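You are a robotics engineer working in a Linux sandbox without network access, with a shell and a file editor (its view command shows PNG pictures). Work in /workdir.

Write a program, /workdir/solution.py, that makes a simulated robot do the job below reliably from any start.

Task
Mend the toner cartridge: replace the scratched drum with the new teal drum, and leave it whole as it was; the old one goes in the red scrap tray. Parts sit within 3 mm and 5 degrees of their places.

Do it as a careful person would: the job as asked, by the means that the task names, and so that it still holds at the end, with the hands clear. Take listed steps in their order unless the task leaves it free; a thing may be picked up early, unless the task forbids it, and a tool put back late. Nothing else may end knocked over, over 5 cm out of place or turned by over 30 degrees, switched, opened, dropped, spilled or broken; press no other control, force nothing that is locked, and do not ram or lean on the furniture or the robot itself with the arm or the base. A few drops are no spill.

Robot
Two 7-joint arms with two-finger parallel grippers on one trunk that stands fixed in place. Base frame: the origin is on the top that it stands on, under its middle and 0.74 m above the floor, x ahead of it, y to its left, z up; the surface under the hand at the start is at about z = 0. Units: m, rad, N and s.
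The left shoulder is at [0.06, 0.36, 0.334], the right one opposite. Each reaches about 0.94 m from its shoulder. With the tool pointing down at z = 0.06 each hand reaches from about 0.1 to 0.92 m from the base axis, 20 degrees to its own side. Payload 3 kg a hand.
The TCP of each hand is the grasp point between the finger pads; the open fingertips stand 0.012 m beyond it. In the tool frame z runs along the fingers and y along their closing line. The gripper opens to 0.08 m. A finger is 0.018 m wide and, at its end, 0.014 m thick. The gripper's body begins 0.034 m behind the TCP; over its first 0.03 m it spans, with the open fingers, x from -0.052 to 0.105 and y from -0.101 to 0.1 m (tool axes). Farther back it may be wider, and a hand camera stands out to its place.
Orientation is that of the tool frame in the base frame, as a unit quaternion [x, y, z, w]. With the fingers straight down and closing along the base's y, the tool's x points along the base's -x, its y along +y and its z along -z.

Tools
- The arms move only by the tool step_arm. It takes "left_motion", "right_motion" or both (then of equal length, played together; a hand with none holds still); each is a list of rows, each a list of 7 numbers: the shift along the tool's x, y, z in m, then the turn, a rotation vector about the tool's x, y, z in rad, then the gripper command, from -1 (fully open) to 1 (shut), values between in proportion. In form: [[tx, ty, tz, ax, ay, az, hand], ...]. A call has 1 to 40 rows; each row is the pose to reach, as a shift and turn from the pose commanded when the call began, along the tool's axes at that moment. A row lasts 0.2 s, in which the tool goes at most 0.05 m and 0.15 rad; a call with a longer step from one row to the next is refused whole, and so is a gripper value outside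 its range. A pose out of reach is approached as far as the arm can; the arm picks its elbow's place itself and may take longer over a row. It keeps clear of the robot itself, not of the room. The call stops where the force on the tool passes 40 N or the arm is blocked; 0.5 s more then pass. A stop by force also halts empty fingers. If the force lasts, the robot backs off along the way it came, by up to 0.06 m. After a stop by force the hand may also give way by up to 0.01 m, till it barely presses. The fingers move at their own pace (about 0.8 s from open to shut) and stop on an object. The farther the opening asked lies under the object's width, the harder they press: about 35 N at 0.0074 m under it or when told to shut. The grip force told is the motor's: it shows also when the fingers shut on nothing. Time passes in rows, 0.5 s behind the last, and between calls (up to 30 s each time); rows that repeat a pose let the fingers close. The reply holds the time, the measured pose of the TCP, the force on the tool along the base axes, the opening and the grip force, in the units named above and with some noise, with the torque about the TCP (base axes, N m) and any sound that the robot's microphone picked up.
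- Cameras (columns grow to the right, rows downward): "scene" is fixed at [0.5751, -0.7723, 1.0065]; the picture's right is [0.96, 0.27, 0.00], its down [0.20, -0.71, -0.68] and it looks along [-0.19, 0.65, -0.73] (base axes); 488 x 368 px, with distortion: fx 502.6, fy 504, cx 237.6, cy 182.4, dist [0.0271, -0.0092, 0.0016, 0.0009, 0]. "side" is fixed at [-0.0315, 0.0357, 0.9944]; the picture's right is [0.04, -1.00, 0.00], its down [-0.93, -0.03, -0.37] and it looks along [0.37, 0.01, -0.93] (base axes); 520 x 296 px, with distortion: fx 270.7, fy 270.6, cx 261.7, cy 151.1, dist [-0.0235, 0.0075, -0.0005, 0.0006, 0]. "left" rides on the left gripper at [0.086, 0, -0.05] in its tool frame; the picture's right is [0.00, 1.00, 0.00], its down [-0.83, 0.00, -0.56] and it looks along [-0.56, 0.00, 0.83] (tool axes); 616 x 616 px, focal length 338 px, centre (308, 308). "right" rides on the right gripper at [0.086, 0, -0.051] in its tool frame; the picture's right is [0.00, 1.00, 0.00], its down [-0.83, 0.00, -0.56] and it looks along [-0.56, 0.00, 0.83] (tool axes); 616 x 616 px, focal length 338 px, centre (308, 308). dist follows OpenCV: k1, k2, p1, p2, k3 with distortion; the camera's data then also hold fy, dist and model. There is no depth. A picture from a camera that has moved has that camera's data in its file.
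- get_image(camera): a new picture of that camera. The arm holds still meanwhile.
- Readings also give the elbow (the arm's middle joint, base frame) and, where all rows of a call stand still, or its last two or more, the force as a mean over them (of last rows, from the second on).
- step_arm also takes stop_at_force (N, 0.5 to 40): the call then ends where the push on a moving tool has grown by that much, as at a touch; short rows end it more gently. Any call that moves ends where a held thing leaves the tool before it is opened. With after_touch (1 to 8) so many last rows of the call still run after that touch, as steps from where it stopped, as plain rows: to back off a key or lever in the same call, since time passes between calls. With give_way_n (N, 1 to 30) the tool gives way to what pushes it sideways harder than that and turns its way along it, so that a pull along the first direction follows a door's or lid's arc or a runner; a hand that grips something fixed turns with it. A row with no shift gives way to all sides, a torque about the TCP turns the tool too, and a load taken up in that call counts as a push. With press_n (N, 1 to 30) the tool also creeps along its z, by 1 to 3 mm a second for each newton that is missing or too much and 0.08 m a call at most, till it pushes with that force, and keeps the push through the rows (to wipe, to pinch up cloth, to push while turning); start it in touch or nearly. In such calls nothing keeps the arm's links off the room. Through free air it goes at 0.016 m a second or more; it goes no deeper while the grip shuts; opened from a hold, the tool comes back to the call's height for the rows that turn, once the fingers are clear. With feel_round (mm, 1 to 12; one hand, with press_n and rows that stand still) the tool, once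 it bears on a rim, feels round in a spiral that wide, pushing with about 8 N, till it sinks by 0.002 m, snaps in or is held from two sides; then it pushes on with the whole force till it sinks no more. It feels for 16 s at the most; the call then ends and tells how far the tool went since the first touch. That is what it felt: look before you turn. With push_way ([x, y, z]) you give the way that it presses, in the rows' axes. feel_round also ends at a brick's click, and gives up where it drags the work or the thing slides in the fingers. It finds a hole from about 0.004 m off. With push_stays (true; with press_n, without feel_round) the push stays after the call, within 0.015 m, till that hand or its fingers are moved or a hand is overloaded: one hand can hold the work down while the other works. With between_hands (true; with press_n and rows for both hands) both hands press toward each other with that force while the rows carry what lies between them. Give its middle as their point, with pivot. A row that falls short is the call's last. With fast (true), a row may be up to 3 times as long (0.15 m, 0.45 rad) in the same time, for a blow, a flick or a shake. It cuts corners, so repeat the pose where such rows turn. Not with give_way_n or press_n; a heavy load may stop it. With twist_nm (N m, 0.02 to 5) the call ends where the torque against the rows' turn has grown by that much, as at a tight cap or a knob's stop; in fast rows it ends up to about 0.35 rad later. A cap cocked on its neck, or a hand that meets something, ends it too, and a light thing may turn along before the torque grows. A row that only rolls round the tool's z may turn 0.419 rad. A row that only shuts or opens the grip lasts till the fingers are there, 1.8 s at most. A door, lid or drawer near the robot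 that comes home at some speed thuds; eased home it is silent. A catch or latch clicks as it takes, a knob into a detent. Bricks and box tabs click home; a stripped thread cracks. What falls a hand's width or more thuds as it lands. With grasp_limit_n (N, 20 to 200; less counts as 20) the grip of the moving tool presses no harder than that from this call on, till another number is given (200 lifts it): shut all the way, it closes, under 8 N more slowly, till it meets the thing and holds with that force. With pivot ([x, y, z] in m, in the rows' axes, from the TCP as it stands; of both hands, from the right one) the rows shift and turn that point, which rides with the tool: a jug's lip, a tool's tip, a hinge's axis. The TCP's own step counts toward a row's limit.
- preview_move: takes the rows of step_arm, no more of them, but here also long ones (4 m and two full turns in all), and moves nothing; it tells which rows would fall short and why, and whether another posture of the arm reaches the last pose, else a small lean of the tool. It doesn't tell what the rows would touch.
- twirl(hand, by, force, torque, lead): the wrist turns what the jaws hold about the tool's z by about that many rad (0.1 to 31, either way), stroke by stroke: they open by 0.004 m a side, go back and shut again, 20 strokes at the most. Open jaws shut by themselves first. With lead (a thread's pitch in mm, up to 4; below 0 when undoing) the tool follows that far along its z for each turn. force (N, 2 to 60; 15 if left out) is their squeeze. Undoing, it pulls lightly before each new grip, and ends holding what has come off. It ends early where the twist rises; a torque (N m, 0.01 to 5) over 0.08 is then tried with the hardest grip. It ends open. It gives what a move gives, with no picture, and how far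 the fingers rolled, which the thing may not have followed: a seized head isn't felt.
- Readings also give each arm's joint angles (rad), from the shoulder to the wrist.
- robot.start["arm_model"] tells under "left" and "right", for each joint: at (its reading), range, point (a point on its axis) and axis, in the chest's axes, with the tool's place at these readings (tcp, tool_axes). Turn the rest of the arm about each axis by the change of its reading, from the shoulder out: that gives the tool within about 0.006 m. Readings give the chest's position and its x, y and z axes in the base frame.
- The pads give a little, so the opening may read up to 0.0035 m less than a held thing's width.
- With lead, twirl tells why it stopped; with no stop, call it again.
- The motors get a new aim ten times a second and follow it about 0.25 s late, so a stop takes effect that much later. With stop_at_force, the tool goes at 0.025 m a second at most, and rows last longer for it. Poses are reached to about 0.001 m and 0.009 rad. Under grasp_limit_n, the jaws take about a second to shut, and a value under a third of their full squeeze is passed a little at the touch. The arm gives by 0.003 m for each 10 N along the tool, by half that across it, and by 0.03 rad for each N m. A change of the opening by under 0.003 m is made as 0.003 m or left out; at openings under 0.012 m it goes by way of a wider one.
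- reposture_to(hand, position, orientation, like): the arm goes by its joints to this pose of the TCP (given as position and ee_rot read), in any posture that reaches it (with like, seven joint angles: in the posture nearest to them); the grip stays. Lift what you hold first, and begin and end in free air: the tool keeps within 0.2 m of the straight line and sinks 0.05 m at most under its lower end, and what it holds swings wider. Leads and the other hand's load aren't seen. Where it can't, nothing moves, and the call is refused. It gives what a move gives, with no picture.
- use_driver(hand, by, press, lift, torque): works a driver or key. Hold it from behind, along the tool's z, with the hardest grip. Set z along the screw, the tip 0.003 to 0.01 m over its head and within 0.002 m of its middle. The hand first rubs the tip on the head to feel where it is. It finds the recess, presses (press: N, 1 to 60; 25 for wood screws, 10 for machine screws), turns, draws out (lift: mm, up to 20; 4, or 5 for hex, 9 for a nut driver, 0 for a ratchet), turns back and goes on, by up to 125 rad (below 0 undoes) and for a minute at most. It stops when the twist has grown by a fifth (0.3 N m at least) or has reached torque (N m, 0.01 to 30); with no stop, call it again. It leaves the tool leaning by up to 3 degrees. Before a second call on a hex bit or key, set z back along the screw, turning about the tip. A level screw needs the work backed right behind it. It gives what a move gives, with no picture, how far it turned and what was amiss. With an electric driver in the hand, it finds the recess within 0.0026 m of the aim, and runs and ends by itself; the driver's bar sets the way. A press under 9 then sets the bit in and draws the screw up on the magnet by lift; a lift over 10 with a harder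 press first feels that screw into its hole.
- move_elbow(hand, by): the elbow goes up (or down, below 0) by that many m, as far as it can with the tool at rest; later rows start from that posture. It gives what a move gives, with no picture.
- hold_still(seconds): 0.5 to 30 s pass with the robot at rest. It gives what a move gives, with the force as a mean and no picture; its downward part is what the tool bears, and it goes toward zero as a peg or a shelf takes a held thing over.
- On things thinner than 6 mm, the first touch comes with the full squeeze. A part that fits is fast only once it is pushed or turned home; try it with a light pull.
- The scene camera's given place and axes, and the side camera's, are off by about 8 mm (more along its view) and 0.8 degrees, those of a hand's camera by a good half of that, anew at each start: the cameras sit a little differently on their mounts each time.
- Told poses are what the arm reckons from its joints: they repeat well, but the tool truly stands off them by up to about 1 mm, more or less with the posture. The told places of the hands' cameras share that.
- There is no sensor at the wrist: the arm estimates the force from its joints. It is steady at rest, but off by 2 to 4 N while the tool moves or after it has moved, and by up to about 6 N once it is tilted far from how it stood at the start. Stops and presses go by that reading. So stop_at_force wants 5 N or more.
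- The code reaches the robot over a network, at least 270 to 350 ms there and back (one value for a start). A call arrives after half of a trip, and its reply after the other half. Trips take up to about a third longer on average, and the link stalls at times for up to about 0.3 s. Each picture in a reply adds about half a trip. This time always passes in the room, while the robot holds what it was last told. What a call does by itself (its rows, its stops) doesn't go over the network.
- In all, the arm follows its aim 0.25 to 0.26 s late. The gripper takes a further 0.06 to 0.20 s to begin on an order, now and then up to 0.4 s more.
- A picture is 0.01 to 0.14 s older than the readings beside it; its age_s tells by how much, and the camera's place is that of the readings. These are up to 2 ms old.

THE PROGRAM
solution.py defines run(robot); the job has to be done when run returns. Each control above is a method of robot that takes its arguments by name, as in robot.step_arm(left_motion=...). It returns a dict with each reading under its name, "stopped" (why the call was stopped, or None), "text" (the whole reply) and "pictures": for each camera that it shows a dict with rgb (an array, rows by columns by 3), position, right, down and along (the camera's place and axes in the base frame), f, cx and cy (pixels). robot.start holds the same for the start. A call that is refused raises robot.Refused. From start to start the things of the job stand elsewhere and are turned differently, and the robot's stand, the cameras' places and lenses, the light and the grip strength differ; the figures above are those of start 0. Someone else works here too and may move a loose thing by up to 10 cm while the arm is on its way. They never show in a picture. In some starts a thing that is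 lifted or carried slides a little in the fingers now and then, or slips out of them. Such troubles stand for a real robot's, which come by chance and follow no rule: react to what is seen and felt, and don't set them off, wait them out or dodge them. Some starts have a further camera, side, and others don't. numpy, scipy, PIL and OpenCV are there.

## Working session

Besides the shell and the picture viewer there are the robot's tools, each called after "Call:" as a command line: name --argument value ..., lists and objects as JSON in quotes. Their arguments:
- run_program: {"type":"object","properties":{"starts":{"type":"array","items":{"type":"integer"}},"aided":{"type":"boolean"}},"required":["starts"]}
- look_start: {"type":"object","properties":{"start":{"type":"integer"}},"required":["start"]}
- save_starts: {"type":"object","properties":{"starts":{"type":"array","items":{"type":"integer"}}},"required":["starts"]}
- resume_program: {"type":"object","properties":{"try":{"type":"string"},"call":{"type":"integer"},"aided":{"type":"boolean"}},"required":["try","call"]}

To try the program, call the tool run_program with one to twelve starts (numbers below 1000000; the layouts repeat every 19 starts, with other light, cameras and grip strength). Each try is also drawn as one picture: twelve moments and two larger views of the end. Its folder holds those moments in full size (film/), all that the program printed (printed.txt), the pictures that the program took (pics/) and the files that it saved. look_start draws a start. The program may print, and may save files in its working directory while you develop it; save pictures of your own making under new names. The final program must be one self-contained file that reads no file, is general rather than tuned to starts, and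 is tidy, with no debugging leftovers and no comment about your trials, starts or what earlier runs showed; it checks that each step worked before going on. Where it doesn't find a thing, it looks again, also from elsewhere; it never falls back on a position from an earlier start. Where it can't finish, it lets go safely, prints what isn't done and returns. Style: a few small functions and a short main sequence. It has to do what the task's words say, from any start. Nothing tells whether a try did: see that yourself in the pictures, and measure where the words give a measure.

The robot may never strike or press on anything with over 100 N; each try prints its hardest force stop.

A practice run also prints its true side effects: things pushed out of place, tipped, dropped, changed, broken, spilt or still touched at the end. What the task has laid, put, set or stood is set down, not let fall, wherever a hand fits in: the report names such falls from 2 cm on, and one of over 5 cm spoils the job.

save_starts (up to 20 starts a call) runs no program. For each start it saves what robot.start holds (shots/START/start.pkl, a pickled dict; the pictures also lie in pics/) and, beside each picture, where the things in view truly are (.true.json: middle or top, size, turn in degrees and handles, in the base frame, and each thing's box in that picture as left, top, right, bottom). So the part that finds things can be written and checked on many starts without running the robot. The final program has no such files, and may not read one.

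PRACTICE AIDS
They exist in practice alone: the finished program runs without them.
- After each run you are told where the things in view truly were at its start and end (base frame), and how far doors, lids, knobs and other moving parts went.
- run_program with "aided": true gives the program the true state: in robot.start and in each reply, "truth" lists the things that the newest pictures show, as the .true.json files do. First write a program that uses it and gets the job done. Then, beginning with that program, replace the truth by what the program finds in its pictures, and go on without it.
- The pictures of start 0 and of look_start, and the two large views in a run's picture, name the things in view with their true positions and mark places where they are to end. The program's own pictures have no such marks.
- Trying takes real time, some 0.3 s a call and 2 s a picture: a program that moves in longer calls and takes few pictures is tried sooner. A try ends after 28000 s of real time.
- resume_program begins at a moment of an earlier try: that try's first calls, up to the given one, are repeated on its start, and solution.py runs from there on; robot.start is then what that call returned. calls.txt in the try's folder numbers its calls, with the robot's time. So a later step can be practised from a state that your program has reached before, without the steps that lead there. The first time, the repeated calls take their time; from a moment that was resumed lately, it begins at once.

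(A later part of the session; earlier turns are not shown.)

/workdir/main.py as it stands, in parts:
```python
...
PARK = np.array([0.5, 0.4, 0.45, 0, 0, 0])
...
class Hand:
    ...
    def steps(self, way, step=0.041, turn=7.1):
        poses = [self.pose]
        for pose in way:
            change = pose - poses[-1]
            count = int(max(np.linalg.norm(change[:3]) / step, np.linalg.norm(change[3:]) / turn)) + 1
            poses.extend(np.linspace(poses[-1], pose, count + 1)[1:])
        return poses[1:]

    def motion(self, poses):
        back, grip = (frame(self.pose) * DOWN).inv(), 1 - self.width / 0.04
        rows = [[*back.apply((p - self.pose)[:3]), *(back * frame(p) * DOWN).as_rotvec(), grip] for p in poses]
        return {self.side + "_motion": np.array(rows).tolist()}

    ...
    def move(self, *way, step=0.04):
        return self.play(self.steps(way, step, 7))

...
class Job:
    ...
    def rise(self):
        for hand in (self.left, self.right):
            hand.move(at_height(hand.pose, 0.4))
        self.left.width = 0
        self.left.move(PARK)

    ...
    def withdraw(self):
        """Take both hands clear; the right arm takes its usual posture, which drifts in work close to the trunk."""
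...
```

```bash
cd /workdir && sed -n 500,780p main.py
```

```text
        for shift in (0, -0.025, -0.045, -0.06):
            beyond = beside(body, np.add(CAP_SEAT[1], (shift + 0.013, 0, 0)))
            if self.right.reaches(at_height(beyond, 0.12), beyond):
                break
        return beside(body, (shift, 0, 0))

    def choose_place(self):
        """Choose a bare place on the table to lay the guard on, if possible one where its tab is well in reach."""
        taken = [(beside(body, (0, -0.028, 0)), 0.29, 0.11) for body in (self.home, self.work_place)]
        places = free_places(self.views, taken + [(self.tray, 0.315, 0.09), (self.spare, 0.27, 0.06)], self.home)
        for holds, self.free_place in itertools.product((TAB_HOLDS[:2], GUARD_HOLDS), places):
            guard = replace(self.guard, holds=holds)
            if all(any(self.holds(guard, self.free_place + shift, guard.pose)) for shift in LEEWAY):
                return True
        self.views = self.views[-len(SURVEY):] + [View(p, self.mount, self.gain) for p in self.look_around()]
        raise Trouble("there is no free place for the guard")

    def glimpse(self, thing):
        for pose in patches(self.views, thing):
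            return pose
        raise Trouble(f"the {thing.name} is not to be seen")

    def look(self, thing, near, search=(0, 0, 0)):
        """Two views of a place, from side by side above it."""
        self.right.width = 0.08
        ahead = 0.075 - 0.35 * np.ptp(thing.shape[:, 0])
        middle = beside(np.r_[near[:2], 0.175, near[3], 0, 0], np.add(search, (ahead, 0, 0)))
        middle[0] = np.clip(middle[0], 0.19 if middle[1] < 0.27 else 0.29, 0.42)
        poses = [beside(middle, (0, y, 0, 0, 10, 0)) for y in (0.03, -0.03)]
        return [View(self.picture(pose, 0.13), self.mount, self.gain) for pose in poses]

    def locate(self, thing, near):
        """The exact pose of a thing, seen from right above it; if it is gone, it is searched for."""
        for search in SEARCH:
            pose = find(self.look(thing, near, search), thing, near)
            if pose is not None and (any(search) or apart(pose, near) > 0.03):
                pose = find(self.look(thing, pose), thing, pose)
            if pose is not None:
                return pose
        raise Trouble(f"the {thing.name} is not to be found")

    def find_cartridge(self):
        self.body = at_height(beside(self.locate(LABEL, beside(self.body, LABEL_PLACE)), -LABEL_PLACE), 0)
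        for part in self.parts:
            if part.fast:
                part.pose = beside(self.body, part.seat)
        return self.body

    def is_seated(self, part):
        return within(part.pose, beside(self.body, part.seat), SEATED)

    def obstacles(self, but):
        """The blocks that the hand has to keep clear of while it handles a part."""
        blocks = [(beside(self.body, HOPPER[0]), *HOPPER[1:])]
        blocks += [(beside(self.tray, (0, y, 0)), 0.31, 0.008) for y in (-0.041, 0.041)]
        blocks += [(beside(self.spare, (x, 0, -0.002)), 0.022, 0.05) for x in CRADLE_SADDLES]
        loose = [part for part in self.parts if part is not but and not self.is_seated(part)]
        return blocks + [(beside(part.pose, (0, 0, top)), *size)
                         for part in loose for top, *size in BULK[part.thing.name]]

    def holds(self, part, start, goal):
        """The holds that are in reach and clear of other things at both poses; those that graze one come last."""
        blocks, choice = self.obstacles(part), []
        for hold in part.holds:
            ends = beside(beside(start, hold.skew), hold.offset), beside(goal, hold.offset)
            taking, leaving = (intrusion(placed(hand_shape(hold.opening), pose), blocks) for pose in ends)
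            if taking < (0.003 if part.fast else 0.008) and leaving < 0.003:
                choice.append((round(max(taking, leaving) / 0.002), hold, ends))
        for _, hold, ends in sorted(choice, key=lambda option: option[0]):
            if all(self.right.reaches(at_height(pose, 0.12), pose, raised(pose + LEEWAY[0] * 0.6, -give))
                   for pose, give in zip(ends, (0, ARM_GIVE if part.brace else 0))):
                yield hold

    def grasp(self, part, goal):
        """Take hold of a part, if it can be brought to the goal; each new try at one place takes the next hold."""
        hand, holds = self.right, itertools.cycle(self.holds(part, part.pose, goal))
        hold = next(itertools.islice(holds, sum(apart(part.pose, place) < 0.008 for place in self.tried), None), None)
        if hold is None:
            return False
        self.tried.append(part.pose)
        pose, hand.width = beside(beside(part.pose, hold.skew), hold.offset), hold.opening
        above = beside(pose, (0, 0, 0.022))
        hand.hover(above, 0.11)
        hand.feel(above, pose, 12, 0.003)
        if hand.pose[2] < pose[2] + 0.005:
            hand.jaws(0)
        if abs(hand.opening - hold.width) > 0.003:
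            hand.release(hold.opening)
            raise Trouble(f"the fingers missed the {part.thing.name}")
        error = offset_of(hand.pose, pose) * [1, 0, 1, 0, 1, 0]
        part.hold = hold._replace(offset=beside(np.r_[hold.offset, 0, 0, 0][:6], error))
        return True

    def drag_out(self, drum, goal):
        """Drag a drum along its axis under the fingertips, out of a gap that is too narrow to grip it in."""
        hand, blocks = self.right, self.obstacles(drum)
        back, forth = -0.08 - offset_of(drum.pose, self.home)[0], 0.11 - offset_of(drum.pose, self.body)[0]
        by = np.clip(back if any(self.holds(drum, beside(drum.pose, (back, 0, 0)), goal)) else forth, -0.1, 0.1)
        strokes = [[beside(drum.pose, (x - 0.01, y, 0.0235)) for x in (-by / 2, 0, by / 2)]
                   for y in (0, 0.004, -0.004, 0.007, -0.007)]
        shut = hand_shape(0.002)
        start, _, end = min(strokes, key=lambda way: max(0, *(intrusion(placed(shut, p), blocks) for p in way)))
        hand.width = 0
        hand.hover(raised(start, 0.018), 0.11)
        hand.feel(raised(start, 0.018), raised(start, -0.008))
        hand.play(hand.steps([hand.pose + end - start], 0.004), press_n=6)
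        hand.move(raised(hand.pose, 0.04))
        drum.pose = drum.pose + end - start

    def way_to_brace(self, part):
        """A pose above a spot on the hopper that the left hand can reach beside the right one, and the way there."""
        for shift in (0, -0.008, -0.016):
            over = raised(beside(beside(beside(self.body, (0, shift, 0)), part.brace), (0, 0, 0.012)), 0.024)
            back = beside(over, (0, 0, 0.13))
            if self.left.reaches(at_height(back, 0.32), back, over, raised(over, -0.02)):
                return over, [at_height(back, 0.32), back]
        raise Trouble("the left hand cannot reach the cartridge")

    def pull_off(self, part):
        """Pull the held part out of its seat while the left hand holds the cartridge down."""
        left, right, (over, way) = self.left, self.right, self.way_to_brace(part)
        try:
            left.move(*way)
            left.feel(way[-1], over, 15, 0.005)
            if left.reply["stopped"]:
                raise Trouble("something is in the left hand's way")
            way.append(over)
            left.feel(over, raised(over, -0.026))
            down = (frame(left.pose) * DOWN).inv().apply([0, 0, -1]).tolist()
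            left.play([left.pose] * 8, press_n=25, push_stays=True, push_way=down)
            told = right.feel(right.pose, raised(right.pose, 0.014), 35, 0.002)
            if right.reply["stopped"] and "pop" not in told:
                raise Trouble(f"the {part.thing.name} does not come off")
            right.load, part.fast = part, False
        finally:
            left.move(*way[::-1], PARK)
        right.read(left.reply)

    def lift(self, part):
        """Lift a loose part; a long one is first drawn out from under the bulge of an arm's foot."""
        hand, part.fast = self.right, False
        hand.load = part
        for x, y, radius in OWN_FEET[:2]:
            away = min(spine(part.thing, part.pose) - [x, y], key=np.linalg.norm)
            lack = radius + 0.03 - np.linalg.norm(away)
            if lack > 0.005 and part.thing is not CAP:
                hand.move(hand.pose + np.r_[lack * away / np.linalg.norm(away), 0.002, 0, 0, 0], step=0.008)
        hand.move(raised(hand.pose, 0.025), step=0.005)

    def set_down(self, part, goal, force=6):
        """Lower the held part until it bears: what was told, and how far above its goal it stopped."""
        hand, pose = self.right, beside(goal, part.hold.offset)
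        hand.hover(raised(pose, 0.018), part.carry)
        told = hand.feel(raised(pose, 0.018), raised(pose, -0.0004 * force - 0.004), force)
        if not hand.reply["stopped"]:
            raise Trouble(f"nothing bears the {part.thing.name}")
        return told, hand.pose[2] - pose[2]

    def push_home(self, part, seat):
        """Put the held part into its seat, till it snaps in or lies low; as long as it lands on a rim, try close by."""
        for x, y in sorted(itertools.product((0, 0.002, -0.002), (0, 0.0025, -0.0025)), key=np.linalg.norm):
            told, proud = self.set_down(part, beside(seat, (x, y, 0)), 30 if part.brace else 6)
            part.fast = "snap" in told
            if part.fast or (not part.brace and proud < 0.004):
                return
            if proud < -0.003:
                break
        raise Trouble(f"the {part.thing.name} does not go into its seat")

    def free_hand(self):
        """Put what the right hand carries down, at its rest or else right below, and let go."""
        hand = self.right
        try:
            if hand.load:
                self.set_down(hand.load, hand.load.rest())
        except Trouble:
            if hand.load:
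                hand.feel(hand.pose, at_height(hand.pose, 0.013))
        if hand.width == 0 and hand.opening > 0.005:
            hand.release(min(hand.opening + 0.008, 0.08))

    def is_there(self, part, to_seat):
        """Look where a part and its goal are, and tell whether it is in its seat, or at its rest."""
        if part is self.old:
            self.tray = self.locate(TRAY, self.tray)
        if not part.fast:
            part.pose = self.locate(part.thing, part.pose)
        if part is self.new and not part.hold:
            self.spare = part.pose
        if not to_seat and within(part.pose, part.rest(), ASIDE):
            return True
        from_label = np.linalg.norm(spine(part.thing, part.pose) - placed(LABEL_PLACE, self.body)[:2], axis=1).min()
        if part.pose[2] < 0.055 or from_label > 0.045:
            self.find_cartridge()
        return to_seat and (part.fast or not part.brace) and self.is_seated(part)

    def bring(self, part, to_seat):
        """Move a part to its seat or its rest, unless it is there; by way of its rest if the hold has to change."""
        if self.is_there(part, to_seat):
            return True
        seat = beside(self.body, part.seat)
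        goal = seat if to_seat else part.rest()
        if not self.grasp(part, goal):
            goal = part.rest()
            if not to_seat or not self.grasp(part, goal):
                if not part.brace and part.pose[2] < 0.025:
                    self.drag_out(part, goal)
                raise Trouble(f"the {part.thing.name} lies where it cannot be gripped")
        (self.pull_off if part.brace and self.is_seated(part) else self.lift)(part)
        (self.push_home if goal is seat else self.set_down)(part, goal)
        self.right.release(part.hold.opening)
        return part.fast

    def slide(self, drum, goal):
        """Look where the cartridge is: if it is not yet at the goal, slide it there by the drum that its caps hold."""
        drum.fast = True
        if apart(self.find_cartridge(), goal) < 0.01:
            return True
        if not self.grasp(drum, beside(goal, DRUM_SEAT)):
            raise Trouble("the cartridge is out of reach")
        self.right.move(self.right.pose + goal - self.body, step=0.004)
        self.right.release(drum.hold.opening)
        self.body = goal
        return False

    def withdraw(self):
        """Take both hands clear; the right arm takes its usual posture, which drifts in work close to the trunk."""
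        if apart(self.left.pose, PARK) > 0.05:
            self.left.move(at_height(self.left.pose, PARK[2]), PARK)
        self.right.travel(OVERVIEW, 0.13)
        if apart(self.right.pose, OVERVIEW) > 0.02:
            self.right.move(OVERVIEW)
        self.right.reposture(OVERVIEW, OVERVIEW_JOINTS)

    def insist(self, step):
        """Repeat a step, each time from the overview with empty hands, until it finds its work done."""
        self.tried.clear()
        for _ in range(ATTEMPTS):
            try:
                self.free_hand()
                self.withdraw()
                if step():
                    return True
            except (Trouble, ValueError, cv2.error, self.robot.Refused) as trouble:
                print("Trying again:", trouble)
        return False


def run(robot):
    job = Job(robot)
    steps = {
        "find the things": job.survey,
        "choose a place for the guard": job.choose_place,
        "take the guard off": lambda: job.bring(job.guard, to_seat=False),
        "slide the cartridge into reach": lambda: job.slide(job.old, job.work_place),
        "take the right cap off": lambda: job.bring(job.caps[0], to_seat=False),
        "take the left cap off": lambda: job.bring(job.caps[1], to_seat=False),
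        "put the old drum in the scrap tray": lambda: job.bring(job.old, to_seat=False),
        "put the new drum in": lambda: job.bring(job.new, to_seat=True),
        "put the left cap on": lambda: job.bring(job.caps[1], to_seat=True),
        "put the right cap on": lambda: job.bring(job.caps[0], to_seat=True),
        "slide the cartridge back": lambda: job.slide(job.new, job.home),
        "put the guard on": lambda: job.bring(job.guard, to_seat=True),
    }
    with suppress(Trouble):
        job.rise()
    undone = list(itertools.dropwhile(lambda name: job.insist(steps[name]), steps))
    job.insist(lambda: True)
    print("Not done: " + "; ".join(undone) if undone else "The cartridge is mended.")
```

```bash
cd /workdir && cp main.py solution.py && cp main.py main_v8.py && md5sum solution.py
```

```text
0f4e4463634003003fb02c07a12375b3  solution.py
```

Call:
run_program --starts '[400,401,402,403,404,405,406,407,408,409,410,411]'

```text
start 400: the program ran to its end; ended at 562 s after 317 calls; force stops 0; side effects: none; picture: runs/050_start400/film.png
truly, at the start (base frame, m): new teal drum middle [0.242, 0.133, 0.026], turned -96.0 degrees; bearing cap middle [0.098, 0.223, 0.046], turned -90.0 degrees; bearing cap middle [0.098, -0.043, 0.046], turned -90.0 degrees; drum guard middle [0.107, 0.09, 0.057], turned -90.0 degrees; scratched drum middle [0.098, 0.09, 0.034], turned -90.0 degrees; tray top [0.338, 0.09, 0.004], turned -90.0 degrees; cartridge leaflet middle [0.511, 0.127, 0.133], turned -87.0 degrees; red scrap tray middle [0.338, 0.09, 0.015], turned -90.0 degrees
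truly, at the end (base frame, m): new teal drum middle [0.096, 0.09, 0.034], turned -90.0 degrees; bearing cap middle [0.096, 0.222, 0.046], turned -90.0 degrees; bearing cap middle [0.096, -0.044, 0.046], turned -90.0 degrees; drum guard middle [0.105, 0.089, 0.057], turned -90.0 degrees; scratched drum middle [0.332, 0.089, 0.017], turned -90.0 degrees; tray top [0.338, 0.09, 0.004], turned -90.0 degrees; red scrap tray middle [0.338, 0.09, 0.015], turned -90.0 degrees; drum cradle middle [0.242, 0.133, 0.012], turned -96.0 degrees; refilled toner cartridge middle [0.125, 0.089, 0.025], turned -90.0 degrees; cartridge leaflet middle [0.511, 0.127, 0.133], turned -87.0 degrees; six key cap middle [0.234, -0.158, 0.014], turned -90.0 degrees; zero key cap middle [0.192, -0.15, 0.014], turned -90.0 degrees; back key cap middle [0.15, -0.158, 0.014], turned -90.0 degrees; lock key cap middle [0.234, -0.2, 0.014], turned -90.0 degrees; minus key cap middle [0.192, -0.2, 0.014], turned -90.0 degrees; key drying rack middle [0.196, -0.2, 0.007], turned -90.0 degrees
The cartridge is mended.

start 401: the program ran to its end; ended at 494 s after 270 calls; force stops 0; side effects: none; picture: runs/050_start401/film.png
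truly, at the start (base frame, m): new teal drum middle [0.323, 0.107, 0.026], turned -90.0 degrees; bearing cap middle [0.198, 0.223, 0.046], turned -90.0 degrees; bearing cap middle [0.198, -0.043, 0.046], turned -90.0 degrees; drum guard middle [0.207, 0.09, 0.057], turned -90.0 degrees; scratched drum middle [0.198, 0.09, 0.034], turned -90.0 degrees; tray top [0.438, 0.09, 0.004], turned -90.0 degrees; cartridge leaflet middle [0.61, 0.09, 0.133], turned -90.0 degrees; red scrap tray middle [0.438, 0.09, 0.015], turned -90.0 degrees; drum cradle middle [0.323, 0.107, 0.012], turned -90.0 degrees; six key cap middle [0.334, -0.158, 0.014], turned -90.0 degrees; lock key cap middle [0.334, -0.2, 0.014], turned -90.0 degrees; key chart middle [0.529, -0.36, 0.133], turned -90.0 degrees; zero key cap middle [0.292, -0.15, 0.014], turned -90.0 degrees
truly, at the end (base frame, m): new teal drum middle [0.2, 0.091, 0.034], turned -90.0 degrees; bearing cap middle [0.2, 0.224, 0.046], turned -90.0 degrees; bearing cap middle [0.2, -0.042, 0.046], turned -90.0 degrees; drum guard middle [0.209, 0.091, 0.057], turned -90.0 degrees; scratched drum middle [0.434, 0.089, 0.017], turned -90.0 degrees; tray top [0.438, 0.09, 0.004], turned -90.0 degrees; refilled toner cartridge middle [0.228, 0.091, 0.025], turned -90.0 degrees; drum cradle middle [0.324, 0.107, 0.012], turned -90.0 degrees; red scrap tray middle [0.438, 0.09, 0.015], turned -90.0 degrees; zero key cap middle [0.292, -0.15, 0.014], turned -90.0 degrees; back key cap middle [0.25, -0.158, 0.014], turned -90.0 degrees; six key cap middle [0.334, -0.158, 0.014], turned -90.0 degrees; cartridge leaflet middle [0.61, 0.09, 0.133], turned -90.0 degrees; minus key cap middle [0.292, -0.2, 0.014], turned -90.0 degrees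; eight key cap middle [0.25, -0.2, 0.014], turned -90.0 degrees; lock key cap middle [0.334, -0.2, 0.014], turned -90.0 degrees
The cartridge is mended.

start 402: the program ran to its end; ended at 514 s after 385 calls; force stops 0; side effects: none; picture: runs/050_start402/film.png
truly, at the start (base frame, m): new teal drum middle [0.33, 0.019, 0.026], turned -95.0 degrees; bearing cap middle [0.198, 0.173, 0.046], turned -90.0 degrees; bearing cap middle [0.198, -0.093, 0.046], turned -90.0 degrees; drum guard middle [0.207, 0.04, 0.057], turned -90.0 degrees; scratched drum middle [0.198, 0.04, 0.034], turned -90.0 degrees; tray top [0.438, 0.04, 0.004], turned -90.0 degrees; cartridge leaflet middle [0.611, 0.044, 0.133], turned -88.0 degrees; key chart middle [0.529, -0.41, 0.133], turned -90.0 degrees; six key cap middle [0.334, -0.208, 0.014], turned -90.0 degrees; lock key cap middle [0.334, -0.25, 0.014], turned -90.0 degrees; red scrap tray middle [0.438, 0.04, 0.015], turned -90.0 degrees; point key cap middle [0.334, -0.292, 0.014], turned -90.0 degrees; zero key cap middle [0.292, -0.2, 0.014], turned -90.0 degrees; minus key cap middle [0.292, -0.25, 0.014], turned -90.0 degrees; key drying rack middle [0.296, -0.25, 0.007], turned -90.0 degrees; two key cap middle [0.292, -0.292, 0.014], turned -90.0 degrees
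truly, at the end (base frame, m): new teal drum middle [0.33, 0.019, 0.026], turned -95.0 degrees; bearing cap middle [0.198, 0.173, 0.046], turned -90.0 degrees; bearing cap middle [0.198, -0.093, 0.046], turned -90.0 degrees; drum guard middle [0.106, 0.067, 0.015], turned -89.0 degrees; scratched drum middle [0.198, 0.04, 0.034], turned -90.0 degrees; tray top [0.438, 0.04, 0.004], turned -90.0 degrees; refilled toner cartridge middle [0.226, 0.04, 0.025], turned -90.0 degrees; drum cradle middle [0.33, 0.019, 0.012], turned -95.0 degrees; red scrap tray middle [0.438, 0.04, 0.015], turned -90.0 degrees; cartridge leaflet middle [0.611, 0.044, 0.133], turned -88.0 degrees; zero key cap middle [0.292, -0.2, 0.014], turned -90.0 degrees; back key cap middle [0.25, -0.208, 0.014], turned -90.0 degrees; six key cap middle [0.334, -0.208, 0.014], turned -90.0 degrees; minus key cap middle [0.292, -0.25, 0.014], turned -90.0 degrees; eight key cap middle [0.25, -0.25, 0.014], turned -90.0 degrees; lock key cap middle [0.334, -0.25, 0.014], turned -90.0 degrees
Trying again: the guard slipped out of the fingers
Trying again: the fingers missed the guard
Trying again: the fingers missed the guard
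Trying again: the fingers missed the guard
Trying again: the fingers missed the guard
Not done: take the guard off; slide the cartridge into reach; take the right cap off; take the left cap off; put the old drum in the scrap tray; put the new drum in; put the left cap on; put the right cap on; slide the cartridge back; put the guard on

start 403: the program ran to its end; ended at 487 s after 272 calls; force stops 0; side effects: none; picture: runs/050_start403/film.png
truly, at the start (base frame, m): new teal drum middle [0.338, 0.012, 0.026], turned -85.0 degrees; bearing cap middle [0.198, 0.173, 0.046], turned -90.0 degrees; bearing cap middle [0.198, -0.093, 0.046], turned -90.0 degrees; drum guard middle [0.207, 0.04, 0.057], turned -90.0 degrees; scratched drum middle [0.198, 0.04, 0.034], turned -90.0 degrees; tray top [0.438, 0.04, 0.004], turned -90.0 degrees; cartridge leaflet middle [0.604, 0.075, 0.133], turned -88.0 degrees; key chart middle [0.529, -0.41, 0.133], turned -90.0 degrees; six key cap middle [0.334, -0.208, 0.014], turned -90.0 degrees; lock key cap middle [0.334, -0.25, 0.014], turned -90.0 degrees; point key cap middle [0.334, -0.292, 0.014], turned -90.0 degrees; zero key cap middle [0.292, -0.2, 0.014], turned -90.0 degrees; minus key cap middle [0.292, -0.25, 0.014], turned -90.0 degrees; key drying rack middle [0.296, -0.25, 0.007], turned -90.0 degrees; red scrap tray middle [0.438, 0.04, 0.015], turned -90.0 degrees; two key cap middle [0.292, -0.292, 0.014], turned -90.0 degrees
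truly, at the end (base frame, m): new teal drum middle [0.194, 0.041, 0.034], turned -90.0 degrees; bearing cap middle [0.194, 0.173, 0.046], turned -91.0 degrees; bearing cap middle [0.193, -0.093, 0.046], turned -91.0 degrees; drum guard middle [0.203, 0.04, 0.057], turned -90.0 degrees; scratched drum middle [0.433, 0.04, 0.017], turned -90.0 degrees; tray top [0.438, 0.04, 0.004], turned -90.0 degrees; refilled toner cartridge middle [0.222, 0.04, 0.025], turned -90.0 degrees; drum cradle middle [0.338, 0.012, 0.012], turned -85.0 degrees; red scrap tray middle [0.438, 0.04, 0.015], turned -90.0 degrees; cartridge leaflet middle [0.604, 0.075, 0.133], turned -88.0 degrees; zero key cap middle [0.292, -0.2, 0.014], turned -90.0 degrees; back key cap middle [0.25, -0.208, 0.014], turned -90.0 degrees; six key cap middle [0.334, -0.208, 0.014], turned -90.0 degrees; minus key cap middle [0.292, -0.25, 0.014], turned -90.0 degrees; eight key cap middle [0.25, -0.25, 0.014], turned -90.0 degrees; lock key cap middle [0.334, -0.25, 0.014], turned -90.0 degrees
The cartridge is mended.

start 404: the program ran to its end; ended at 553 s after 302 calls; force stops 0; side effects: none; picture: runs/050_start404/film.png
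truly, at the start (base frame, m): new teal drum middle [0.277, 0.048, 0.026], turned -90.0 degrees; bearing cap middle [0.148, 0.223, 0.046], turned -90.0 degrees; bearing cap middle [0.148, -0.043, 0.046], turned -90.0 degrees; drum guard middle [0.157, 0.09, 0.057], turned -90.0 degrees; scratched drum middle [0.148, 0.09, 0.034], turned -90.0 degrees; tray top [0.388, 0.09, 0.004], turned -90.0 degrees; cartridge leaflet middle [0.555, 0.131, 0.133], turned -87.0 degrees; red scrap tray middle [0.388, 0.09, 0.015], turned -90.0 degrees; drum cradle middle [0.277, 0.048, 0.012], turned -90.0 degrees; six key cap middle [0.284, -0.158, 0.014], turned -90.0 degrees; lock key cap middle [0.284, -0.2, 0.014], turned -90.0 degrees; zero key cap middle [0.242, -0.15, 0.014], turned -90.0 degrees; key chart middle [0.479, -0.36, 0.133], turned -90.0 degrees; point key cap middle [0.284, -0.242, 0.014], turned -90.0 degrees; minus key cap middle [0.242, -0.2, 0.014], turned -90.0 degrees
truly, at the end (base frame, m): new teal drum middle [0.146, 0.09, 0.034], turned -90.0 degrees; bearing cap middle [0.147, 0.222, 0.046], turned -90.0 degrees; bearing cap middle [0.145, -0.044, 0.046], turned -90.0 degrees; drum guard middle [0.155, 0.089, 0.057], turned -90.0 degrees; scratched drum middle [0.383, 0.089, 0.017], turned -90.0 degrees; tray top [0.388, 0.09, 0.004], turned -90.0 degrees; refilled toner cartridge middle [0.174, 0.089, 0.025], turned -90.0 degrees; drum cradle middle [0.277, 0.048, 0.012], turned -90.0 degrees; red scrap tray middle [0.388, 0.09, 0.015], turned -90.0 degrees; cartridge leaflet middle [0.555, 0.131, 0.133], turned -87.0 degrees; zero key cap middle [0.242, -0.15, 0.014], turned -90.0 degrees; six key cap middle [0.284, -0.158, 0.014], turned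 -90.0 degrees; back key cap middle [0.2, -0.158, 0.014], turned -90.0 degrees; lock key cap middle [0.284, -0.2, 0.014], turned -90.0 degrees; minus key cap middle [0.242, -0.2, 0.014], turned -90.0 degrees; eight key cap middle [0.2, -0.2, 0.014], turned -90.0 degrees
The cartridge is mended.

start 405: the program ran to its end; ended at 574 s after 343 calls; force stops 1, the hardest at 40 N; side effects: none; picture: runs/050_start405/film.png
truly, at the start (base frame, m): new teal drum middle [0.23, 0.029, 0.026], turned -93.0 degrees; bearing cap middle [0.098, 0.223, 0.046], turned -90.0 degrees; bearing cap middle [0.098, -0.043, 0.046], turned -90.0 degrees; drum guard middle [0.107, 0.09, 0.057], turned -90.0 degrees; scratched drum middle [0.098, 0.09, 0.034], turned -90.0 degrees; tray top [0.338, 0.09, 0.004], turned -90.0 degrees; cartridge leaflet middle [0.521, 0.089, 0.133], turned -88.0 degrees; red scrap tray middle [0.338, 0.09, 0.015], turned -90.0 degrees; drum cradle middle [0.23, 0.029, 0.012], turned -93.0 degrees; six key cap middle [0.234, -0.158, 0.014], turned -90.0 degrees; key chart middle [0.429, -0.36, 0.133], turned -90.0 degrees; lock key cap middle [0.234, -0.2, 0.014], turned -90.0 degrees; zero key cap middle [0.192, -0.15, 0.014], turned -90.0 degrees
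truly, at the end (base frame, m): new teal drum middle [0.097, 0.09, 0.034], turned -90.0 degrees; bearing cap middle [0.098, 0.223, 0.046], turned -91.0 degrees; bearing cap middle [0.096, -0.043, 0.046], turned -90.0 degrees; drum guard middle [0.106, 0.089, 0.057], turned -91.0 degrees; scratched drum middle [0.334, 0.089, 0.017], turned -90.0 degrees; tray top [0.338, 0.09, 0.004], turned -90.0 degrees; red scrap tray middle [0.338, 0.09, 0.015], turned -90.0 degrees; drum cradle middle [0.23, 0.029, 0.012], turned -93.0 degrees; refilled toner cartridge middle [0.125, 0.089, 0.025], turned -91.0 degrees; cartridge leaflet middle [0.521, 0.089, 0.133], turned -88.0 degrees; six key cap middle [0.234, -0.158, 0.014], turned -90.0 degrees; zero key cap middle [0.192, -0.15, 0.014], turned -90.0 degrees; back key cap middle [0.15, -0.158, 0.014], turned -90.0 degrees; lock key cap middle [0.234, -0.2, 0.014], turned -90.0 degrees; minus key cap middle [0.192, -0.2, 0.014], turned -90.0 degrees; key drying rack middle [0.196, -0.2, 0.007], turned -90.0 degrees
Trying again: the guard slipped out of the fingers
The cartridge is mended.

start 406: the program ran to its end; ended at 462 s after 272 calls; force stops 0; side effects: none; picture: runs/050_start406/film.png
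truly, at the start (base frame, m): new teal drum middle [0.338, 0.066, 0.026], turned -86.0 degrees; bearing cap middle [0.198, 0.173, 0.046], turned -90.0 degrees; bearing cap middle [0.198, -0.093, 0.046], turned -90.0 degrees; drum guard middle [0.207, 0.04, 0.057], turned -90.0 degrees; scratched drum middle [0.198, 0.04, 0.034], turned -90.0 degrees; tray top [0.438, 0.04, 0.004], turned -90.0 degrees; cartridge leaflet middle [0.596, 0.048, 0.133], turned -91.0 degrees; red scrap tray middle [0.438, 0.04, 0.015], turned -90.0 degrees; six key cap middle [0.334, -0.208, 0.014], turned -90.0 degrees; key chart middle [0.529, -0.41, 0.133], turned -90.0 degrees; drum cradle middle [0.338, 0.066, 0.012], turned -86.0 degrees; lock key cap middle [0.334, -0.25, 0.014], turned -90.0 degrees; zero key cap middle [0.292, -0.2, 0.014], turned -90.0 degrees
truly, at the end (base frame, m): new teal drum middle [0.201, 0.041, 0.034], turned -90.0 degrees; bearing cap middle [0.2, 0.173, 0.046], turned -90.0 degrees; bearing cap middle [0.2, -0.093, 0.046], turned -90.0 degrees; drum guard middle [0.209, 0.04, 0.057], turned -90.0 degrees; scratched drum middle [0.434, 0.039, 0.017], turned -90.0 degrees; tray top [0.438, 0.04, 0.004], turned -90.0 degrees; refilled toner cartridge middle [0.229, 0.04, 0.025], turned -90.0 degrees; drum cradle middle [0.339, 0.066, 0.012], turned -86.0 degrees; red scrap tray middle [0.438, 0.04, 0.015], turned -90.0 degrees; cartridge leaflet middle [0.596, 0.048, 0.133], turned -91.0 degrees; zero key cap middle [0.292, -0.2, 0.014], turned -90.0 degrees; back key cap middle [0.25, -0.208, 0.014], turned -90.0 degrees; six key cap middle [0.334, -0.208, 0.014], turned -90.0 degrees; minus key cap middle [0.292, -0.25, 0.014], turned -90.0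 degrees; eight key cap middle [0.25, -0.25, 0.014], turned -90.0 degrees; lock key cap middle [0.334, -0.25, 0.014], turned -90.0 degrees
The cartridge is mended.

start 407: the program ran to its end; ended at 484 s after 272 calls; force stops 0; side effects: none; picture: runs/050_start407/film.png
truly, at the start (base frame, m): new teal drum middle [0.347, 0.104, 0.026], turned -90.0 degrees; bearing cap middle [0.198, 0.173, 0.046], turned -90.0 degrees; bearing cap middle [0.198, -0.093, 0.046], turned -90.0 degrees; drum guard middle [0.207, 0.04, 0.057], turned -90.0 degrees; scratched drum middle [0.198, 0.04, 0.034], turned -90.0 degrees; tray top [0.438, 0.04, 0.004], turned -90.0 degrees; cartridge leaflet middle [0.604, 0.067, 0.133], turned -92.0 degrees; red scrap tray middle [0.438, 0.04, 0.015], turned -90.0 degrees; six key cap middle [0.334, -0.208, 0.014], turned -90.0 degrees; key chart middle [0.529, -0.41, 0.133], turned -90.0 degrees; lock key cap middle [0.334, -0.25, 0.014], turned -90.0 degrees; drum cradle middle [0.347, 0.104, 0.012], turned -90.0 degrees; zero key cap middle [0.292, -0.2, 0.014], turned -90.0 degrees
truly, at the end (base frame, m): new teal drum middle [0.197, 0.04, 0.034], turned -90.0 degrees; bearing cap middle [0.195, 0.174, 0.046], turned -89.0 degrees; bearing cap middle [0.198, -0.092, 0.046], turned -90.0 degrees; drum guard middle [0.206, 0.041, 0.057], turned -89.0 degrees; scratched drum middle [0.434, 0.04, 0.017], turned -90.0 degrees; tray top [0.438, 0.04, 0.004], turned -90.0 degrees; refilled toner cartridge middle [0.225, 0.041, 0.025], turned -90.0 degrees; drum cradle middle [0.349, 0.104, 0.012], turned -89.0 degrees; red scrap tray middle [0.438, 0.04, 0.015], turned -90.0 degrees; cartridge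 leaflet middle [0.604, 0.067, 0.133], turned -92.0 degrees; zero key cap middle [0.292, -0.2, 0.014], turned -90.0 degrees; back key cap middle [0.25, -0.208, 0.014], turned -90.0 degrees; six key cap middle [0.334, -0.208, 0.014], turned -90.0 degrees; minus key cap middle [0.292, -0.25, 0.014], turned -90.0 degrees; eight key cap middle [0.25, -0.25, 0.014], turned -90.0 degrees; lock key cap middle [0.334, -0.25, 0.014], turned -90.0 degrees
The cartridge is mended.

start 408: the program ran to its end; ended at 463 s after 272 calls; force stops 0; side effects: none; picture: runs/050_start408/film.png
truly, at the start (base frame, m): new teal drum middle [0.328, 0.076, 0.026], turned -87.0 degrees; bearing cap middle [0.198, 0.173, 0.046], turned -90.0 degrees; bearing cap middle [0.198, -0.093, 0.046], turned -90.0 degrees; drum guard middle [0.207, 0.04, 0.057], turned -90.0 degrees; scratched drum middle [0.198, 0.04, 0.034], turned -90.0 degrees; tray top [0.438, 0.04, 0.004], turned -90.0 degrees; key chart middle [0.529, -0.41, 0.133], turned -90.0 degrees; cartridge leaflet middle [0.617, 0.097, 0.133], turned -88.0 degrees; six key cap middle [0.334, -0.208, 0.014], turned -90.0 degrees; red scrap tray middle [0.438, 0.04, 0.015], turned -90.0 degrees; zero key cap middle [0.292, -0.2, 0.014], turned -90.0 degrees; key drying rack middle [0.296, -0.25, 0.007], turned -90.0 degrees; drum cradle middle [0.328, 0.076, 0.012], turned -87.0 degrees
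truly, at the end (base frame, m): new teal drum middle [0.196, 0.041, 0.034], turned -90.0 degrees; bearing cap middle [0.196, 0.173, 0.046], turned -90.0 degrees; bearing cap middle [0.196, -0.093, 0.046], turned -90.0 degrees; drum guard middle [0.205, 0.04, 0.057], turned -90.0 degrees; scratched drum middle [0.433, 0.04, 0.017], turned -90.0 degrees; tray top [0.438, 0.04, 0.004], turned -90.0 degrees; refilled toner cartridge middle [0.224, 0.04, 0.025], turned -90.0 degrees; drum cradle middle [0.328, 0.076, 0.012], turned -87.0 degrees; red scrap tray middle [0.438, 0.04, 0.015], turned -90.0 degrees; cartridge leaflet middle [0.617, 0.097, 0.133], turned -88.0 degrees; zero key cap middle [0.292, -0.2, 0.014], turned -90.0 degrees; back key cap middle [0.25, -0.208, 0.014], turned -90.0 degrees; six key cap middle [0.334, -0.208, 0.014], turned -90.0 degrees; eight key cap middle [0.25, -0.25, 0.014], turned -90.0 degrees; key drying rack middle [0.296, -0.25, 0.007], turned -90.0 degrees
The cartridge is mended.

start 409: the program ran to its end; ended at 532 s after 302 calls; force stops 0; side effects: none; picture: runs/050_start409/film.png
truly, at the start (base frame, m): new teal drum middle [0.335, 0.1, 0.026], turned -96.0 degrees; bearing cap middle [0.198, 0.273, 0.046], turned -90.0 degrees; bearing cap middle [0.198, 0.007, 0.046], turned -90.0 degrees; drum guard middle [0.207, 0.14, 0.057], turned -90.0 degrees; scratched drum middle [0.198, 0.14, 0.034], turned -90.0 degrees; tray top [0.438, 0.14, 0.004], turned -90.0 degrees; cartridge leaflet middle [0.624, 0.143, 0.133], turned -89.0 degrees; red scrap tray middle [0.438, 0.14, 0.015], turned -90.0 degrees; drum cradle middle [0.335, 0.1, 0.012], turned -96.0 degrees; six key cap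 middle [0.334, -0.108, 0.014], turned -90.0 degrees; zero key cap middle [0.292, -0.1, 0.014], turned -90.0 degrees; lock key cap middle [0.334, -0.15, 0.014], turned -90.0 degrees; refilled toner cartridge middle [0.227, 0.14, 0.025], turned -90.0 degrees; minus key cap middle [0.292, -0.15, 0.014], turned -90.0 degrees; point key cap middle [0.334, -0.192, 0.014], turned -90.0 degrees; key drying rack middle [0.296, -0.15, 0.007], turned -90.0 degrees
truly, at the end (base frame, m): new teal drum middle [0.196, 0.141, 0.034], turned -90.0 degrees; bearing cap middle [0.197, 0.273, 0.046], turned -90.0 degrees; bearing cap middle [0.195, 0.007, 0.046], turned -90.0 degrees; drum guard middle [0.205, 0.14, 0.057], turned -90.0 degrees; scratched drum middle [0.433, 0.139, 0.017], turned -90.0 degrees; tray top [0.438, 0.14, 0.004], turned -90.0 degrees; refilled toner cartridge middle [0.224, 0.14, 0.025], turned -90.0 degrees; drum cradle middle [0.335, 0.1, 0.012], turned -96.0 degrees; zero key cap middle [0.292, -0.1, 0.014], turned -90.0 degrees; red scrap tray middle [0.438, 0.14, 0.015], turned -90.0 degrees; back key cap middle [0.25, -0.108, 0.014], turned -90.0 degrees; six key cap middle [0.334, -0.108, 0.014], turned -90.0 degrees; minus key cap middle [0.292, -0.15, 0.014], turned -90.0 degrees; eight key cap middle [0.25, -0.15, 0.014], turned -90.0 degrees; lock key cap middle [0.334, -0.15, 0.014], turned -90.0 degrees; key drying rack middle [0.296, -0.15, 0.007], turned -90.0 degrees
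The cartridge is mended.

start 410: the program ran to its end; ended at 516 s after 313 calls; force stops 0; side effects: none; picture: runs/050_start410/film.png
truly, at the start (base frame, m): new teal drum middle [0.33, 0.116, 0.026], turned -96.0 degrees; bearing cap middle [0.198, 0.173, 0.046], turned -90.0 degrees; bearing cap middle [0.198, -0.093, 0.046], turned -90.0 degrees; drum guard middle [0.207, 0.04, 0.057], turned -90.0 degrees; tray top [0.438, 0.04, 0.004], turned -90.0 degrees; cartridge leaflet middle [0.593, 0.062, 0.133], turned -90.0 degrees; red scrap tray middle [0.438, 0.04, 0.015], turned -90.0 degrees; key chart middle [0.529, -0.41, 0.133], turned -90.0 degrees; drum cradle middle [0.33, 0.116, 0.012], turned -96.0 degrees; six key cap middle [0.334, -0.208, 0.014], turned -90.0 degrees; lock key cap middle [0.334, -0.25, 0.014], turned -90.0 degrees
truly, at the end (base frame, m): new teal drum middle [0.194, 0.04, 0.034], turned -91.0 degrees; bearing cap middle [0.195, 0.173, 0.046], turned -91.0 degrees; bearing cap middle [0.192, -0.093, 0.046], turned -90.0 degrees; drum guard middle [0.203, 0.04, 0.057], turned -91.0 degrees; scratched drum middle [0.439, 0.039, 0.017], turned -85.0 degrees; tray top [0.44, 0.04, 0.004], turned -89.0 degrees; refilled toner cartridge middle [0.222, 0.04, 0.025], turned -91.0 degrees; drum cradle middle [0.331, 0.116, 0.012], turned -95.0 degrees; red scrap tray middle [0.44, 0.04, 0.015], turned -89.0 degrees; cartridge leaflet middle [0.593, 0.062, 0.133], turned -90.0 degrees; zero key cap middle [0.292, -0.2, 0.014], turned -90.0 degrees; back key cap middle [0.25, -0.208, 0.014], turned -90.0 degrees; six key cap middle [0.334, -0.208, 0.014], turned -90.0 degrees; minus key cap middle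 [0.292, -0.25, 0.014], turned -90.0 degrees; eight key cap middle [0.25, -0.25, 0.014], turned -90.0 degrees; lock key cap middle [0.334, -0.25, 0.014], turned -90.0 degrees
Trying again: the old drum slipped out of the fingers
Trying again: the old drum lies where it cannot be gripped
Trying again: the old drum slipped out of the fingers
The cartridge is mended.

start 411: the program ran to its end; ended at 464 s after 270 calls; force stops 0; side effects: none; picture: runs/050_start411/film.png
truly, at the start (base frame, m): new teal drum middle [0.279, -0.025, 0.026], turned -94.0 degrees; bearing cap middle [0.148, 0.173, 0.046], turned -90.0 degrees; bearing cap middle [0.148, -0.093, 0.046], turned -90.0 degrees; drum guard middle [0.157, 0.04, 0.057], turned -90.0 degrees; scratched drum middle [0.148, 0.04, 0.034], turned -90.0 degrees; tray top [0.388, 0.04, 0.004], turned -90.0 degrees; cartridge leaflet middle [0.556, 0.139, 0.133], turned -87.0 degrees; red scrap tray middle [0.388, 0.04, 0.015], turned -90.0 degrees; six key cap middle [0.284, -0.208, 0.014], turned -90.0 degrees; key chart middle [0.479, -0.41, 0.133], turned -90.0 degrees; lock key cap middle [0.284, -0.25, 0.014], turned -90.0 degrees; drum cradle middle [0.279, -0.025, 0.012], turned -94.0 degrees; zero key cap middle [0.242, -0.2, 0.014], turned -90.0 degrees; point key cap middle [0.284, -0.292, 0.014], turned -90.0 degrees; minus key cap middle [0.242, -0.25, 0.014], turned -90.0 degrees; key drying rack middle [0.246, -0.25, 0.007], turned -90.0 degrees
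truly, at the end (base frame, m): new teal drum middle [0.147, 0.041, 0.034], turned -90.0 degrees; bearing cap middle [0.147, 0.174, 0.046], turned -90.0 degrees; bearing cap middle [0.145, -0.092, 0.046], turned -91.0 degrees; drum guard middle [0.155, 0.041, 0.057], turned -90.0 degrees; scratched drum middle [0.382, 0.04, 0.017], turned -90.0 degrees; tray top [0.388, 0.04, 0.004], turned -90.0 degrees; refilled toner cartridge middle [0.175, 0.041, 0.025], turned -90.0 degrees; drum cradle middle [0.28, -0.025, 0.012], turned -94.0 degrees; red scrap tray middle [0.388, 0.04, 0.015], turned -90.0 degrees; cartridge leaflet middle [0.556, 0.139, 0.133], turned -87.0 degrees; zero key cap middle [0.242, -0.2, 0.014], turned -90.0 degrees; six key cap middle [0.284, -0.208, 0.014], turned -90.0 degrees; back key cap middle [0.2, -0.208, 0.014], turned -90.0 degrees; lock key cap middle [0.284, -0.25, 0.014], turned -90.0 degrees; minus key cap middle [0.242, -0.25, 0.014], turned -90.0 degrees; eight key cap middle [0.2, -0.25, 0.014], turned -90.0 degrees
The cartridge is mended.
```

View /workdir/runs/050_start402/film.png

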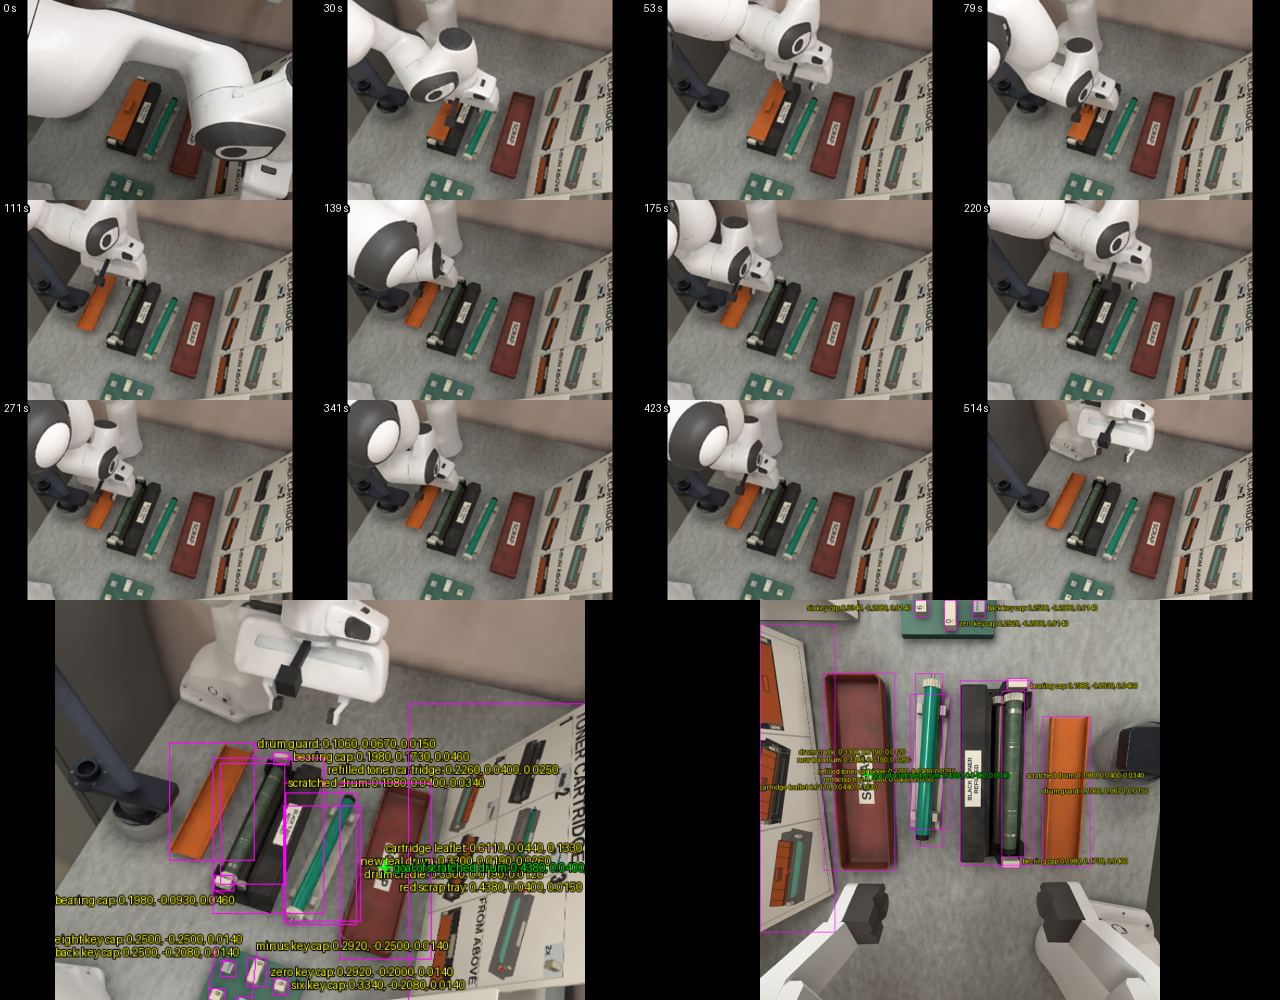

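```bash
cd /workdir && (cat main.py dev.py; echo "_FALLBACK=False") > solution.py; sed -n 55,75p runs/050_start402/calls.txt | cut -c1-150
```

```text
55 95.6 s step_arm
56 98.0 s step_arm
57 102.7 s step_arm
58 104.2 s step_arm
59 106.9 s step_arm
60 108.0 s reposture_to
61 111.1 s step_arm
62 111.6 s get_image
63 113.4 s step_arm
64 113.8 s get_image
65 115.9 s step_arm
66 116.3 s get_image
67 118.1 s step_arm
68 118.4 s get_image
69 120.4 s step_arm
70 120.8 s get_image
71 122.6 s step_arm
72 123.0 s get_image
73 123.9 s preview_move
74 124.4 s preview_move
75 124.7 s preview_move
```

Call:
run_program --starts '[402]' --aided true

```text
start 402: the program ran to its end; ended at 516 s after 300 calls; force stops 0; side effects: none; picture: runs/051_start402/film.png
truly, at the start (base frame, m): new teal drum middle [0.33, 0.019, 0.026], turned -95.0 degrees; bearing cap middle [0.198, 0.173, 0.046], turned -90.0 degrees; bearing cap middle [0.198, -0.093, 0.046], turned -90.0 degrees; drum guard middle [0.207, 0.04, 0.057], turned -90.0 degrees; scratched drum middle [0.198, 0.04, 0.034], turned -90.0 degrees; tray top [0.438, 0.04, 0.004], turned -90.0 degrees; cartridge leaflet middle [0.611, 0.044, 0.133], turned -88.0 degrees; key chart middle [0.529, -0.41, 0.133], turned -90.0 degrees; six key cap middle [0.334, -0.208, 0.014], turned -90.0 degrees; lock key cap middle [0.334, -0.25, 0.014], turned -90.0 degrees; red scrap tray middle [0.438, 0.04, 0.015], turned -90.0 degrees; point key cap middle [0.334, -0.292, 0.014], turned -90.0 degrees; zero key cap middle [0.292, -0.2, 0.014], turned -90.0 degrees; minus key cap middle [0.292, -0.25, 0.014], turned -90.0 degrees; key drying rack middle [0.296, -0.25, 0.007], turned -90.0 degrees;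 two key cap middle [0.292, -0.292, 0.014], turned -90.0 degrees
truly, at the end (base frame, m): new teal drum middle [0.198, 0.04, 0.034], turned -90.0 degrees; bearing cap middle [0.197, 0.173, 0.046], turned -90.0 degrees; bearing cap middle [0.198, -0.093, 0.046], turned -90.0 degrees; drum guard middle [0.206, 0.041, 0.057], turned -90.0 degrees; scratched drum middle [0.434, 0.04, 0.017], turned -90.0 degrees; tray top [0.438, 0.04, 0.004], turned -90.0 degrees; refilled toner cartridge middle [0.226, 0.041, 0.025], turned -90.0 degrees; drum cradle middle [0.33, 0.019, 0.012], turned -95.0 degrees; red scrap tray middle [0.438, 0.04, 0.015], turned -90.0 degrees; cartridge leaflet middle [0.611, 0.044, 0.133], turned -88.0 degrees; zero key cap middle [0.292, -0.2, 0.014], turned -90.0 degrees; back key cap middle [0.25, -0.208, 0.014], turned -90.0 degrees; six key cap middle [0.334, -0.208, 0.014], turned -90.0 degrees; minus key cap middle [0.292, -0.25, 0.014], turned -90.0 degrees; eight key cap middle [0.25, -0.25, 0.014], turned -90.0 degrees; lock key cap middle [0.334, -0.25, 0.014], turned -90.0 degrees
Trying again: the old drum slipped out of the fingers
vision 162 old drum [1.9 0.  2.9 0.1]
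vision 166 old drum [ 1.2  0.   2.8 -0.3]
The cartridge is mended.
```

```bash
cd /workdir && (cat main.py; cat <<'E'

def run(robot):
    job = Job(robot); job.rise(); job.withdraw(); L, R = job.left, job.right
    def pv(h, *way):
        t = robot.preview_move(**h.motion(h.steps(way, 0.08, 20)[-40:]))["text"]
        return "OK" if "every row" in t else t[25:170]
    for x, y, z in ((0.4, 0, 0.42), (0.45, 0.05, 0.42), (0.35, 0.05, 0.42)):
        for yaw, roll in ((0, 90), (180, -90)):
            print("R", x, y, z, yaw, pv(R, np.array([x, y, z, yaw, 0, roll])))
        for yaw, roll in ((0, -90), (-180, 90), (180, 90)):
            print("L", x, y, z, yaw, pv(L, np.array([x, y + 0.15, z, yaw, 0, roll])))
    for ry, rr, ly, lr in ((0, 90, 0, -90), (180, -90, 0, -90), (0, 90, -180, 90)):
        try:
            R.width = 0.0577; L.width = 0.035
            R.move(np.array([0.4, 0, 0.42, R.pose[3], 0, 0]), np.array([0.4, 0, 0.42, ry, 0, rr])); print("R at", np.round(R.pose, 3), np.round(R.reply["right_joint angles"], 2), R.reply["right_elbow"])
            L.move(np.array([0.45, 0.15, 0.42, ly, 0, lr]), np.array([0.45, 0.0305, 0.42, ly, 0, lr])); print("L at", np.round(L.pose, 3), np.round(L.reply["left_joint angles"], 2), L.reply["left_elbow"], L.reply["stopped"], re.findall(r"\(row.*", L.reply["text"]))
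            robot.get_image(camera="scene")
            L.move(np.array([0.45, 0.15, 0.42, ly, 0, lr]), PARK); job.withdraw()
        except Trouble as t: print(t)
    R.move(PARK * [1, -1, 1, 1, 1, 1]); print(np.round(R.pose, 3))
    L.move(np.array([0.28, 0.1, 0.25, -90, 0, 0]))
    for x, y in ((0.107, 0.09), (0.157, 0.04), (0.157, 0.09), (0.207, 0.04), (0.207, 0.14)):
        for yaw in (-90, 90):
            print(x, y, yaw, [pv(L, np.array([x, y, 0.12, yaw, lean, 0]), np.array([x, y, 0.062, yaw, lean, 0]))[:50] for lean in (-10, 0, 10)])
E
) > solution.py
```

```text
(no output)
```

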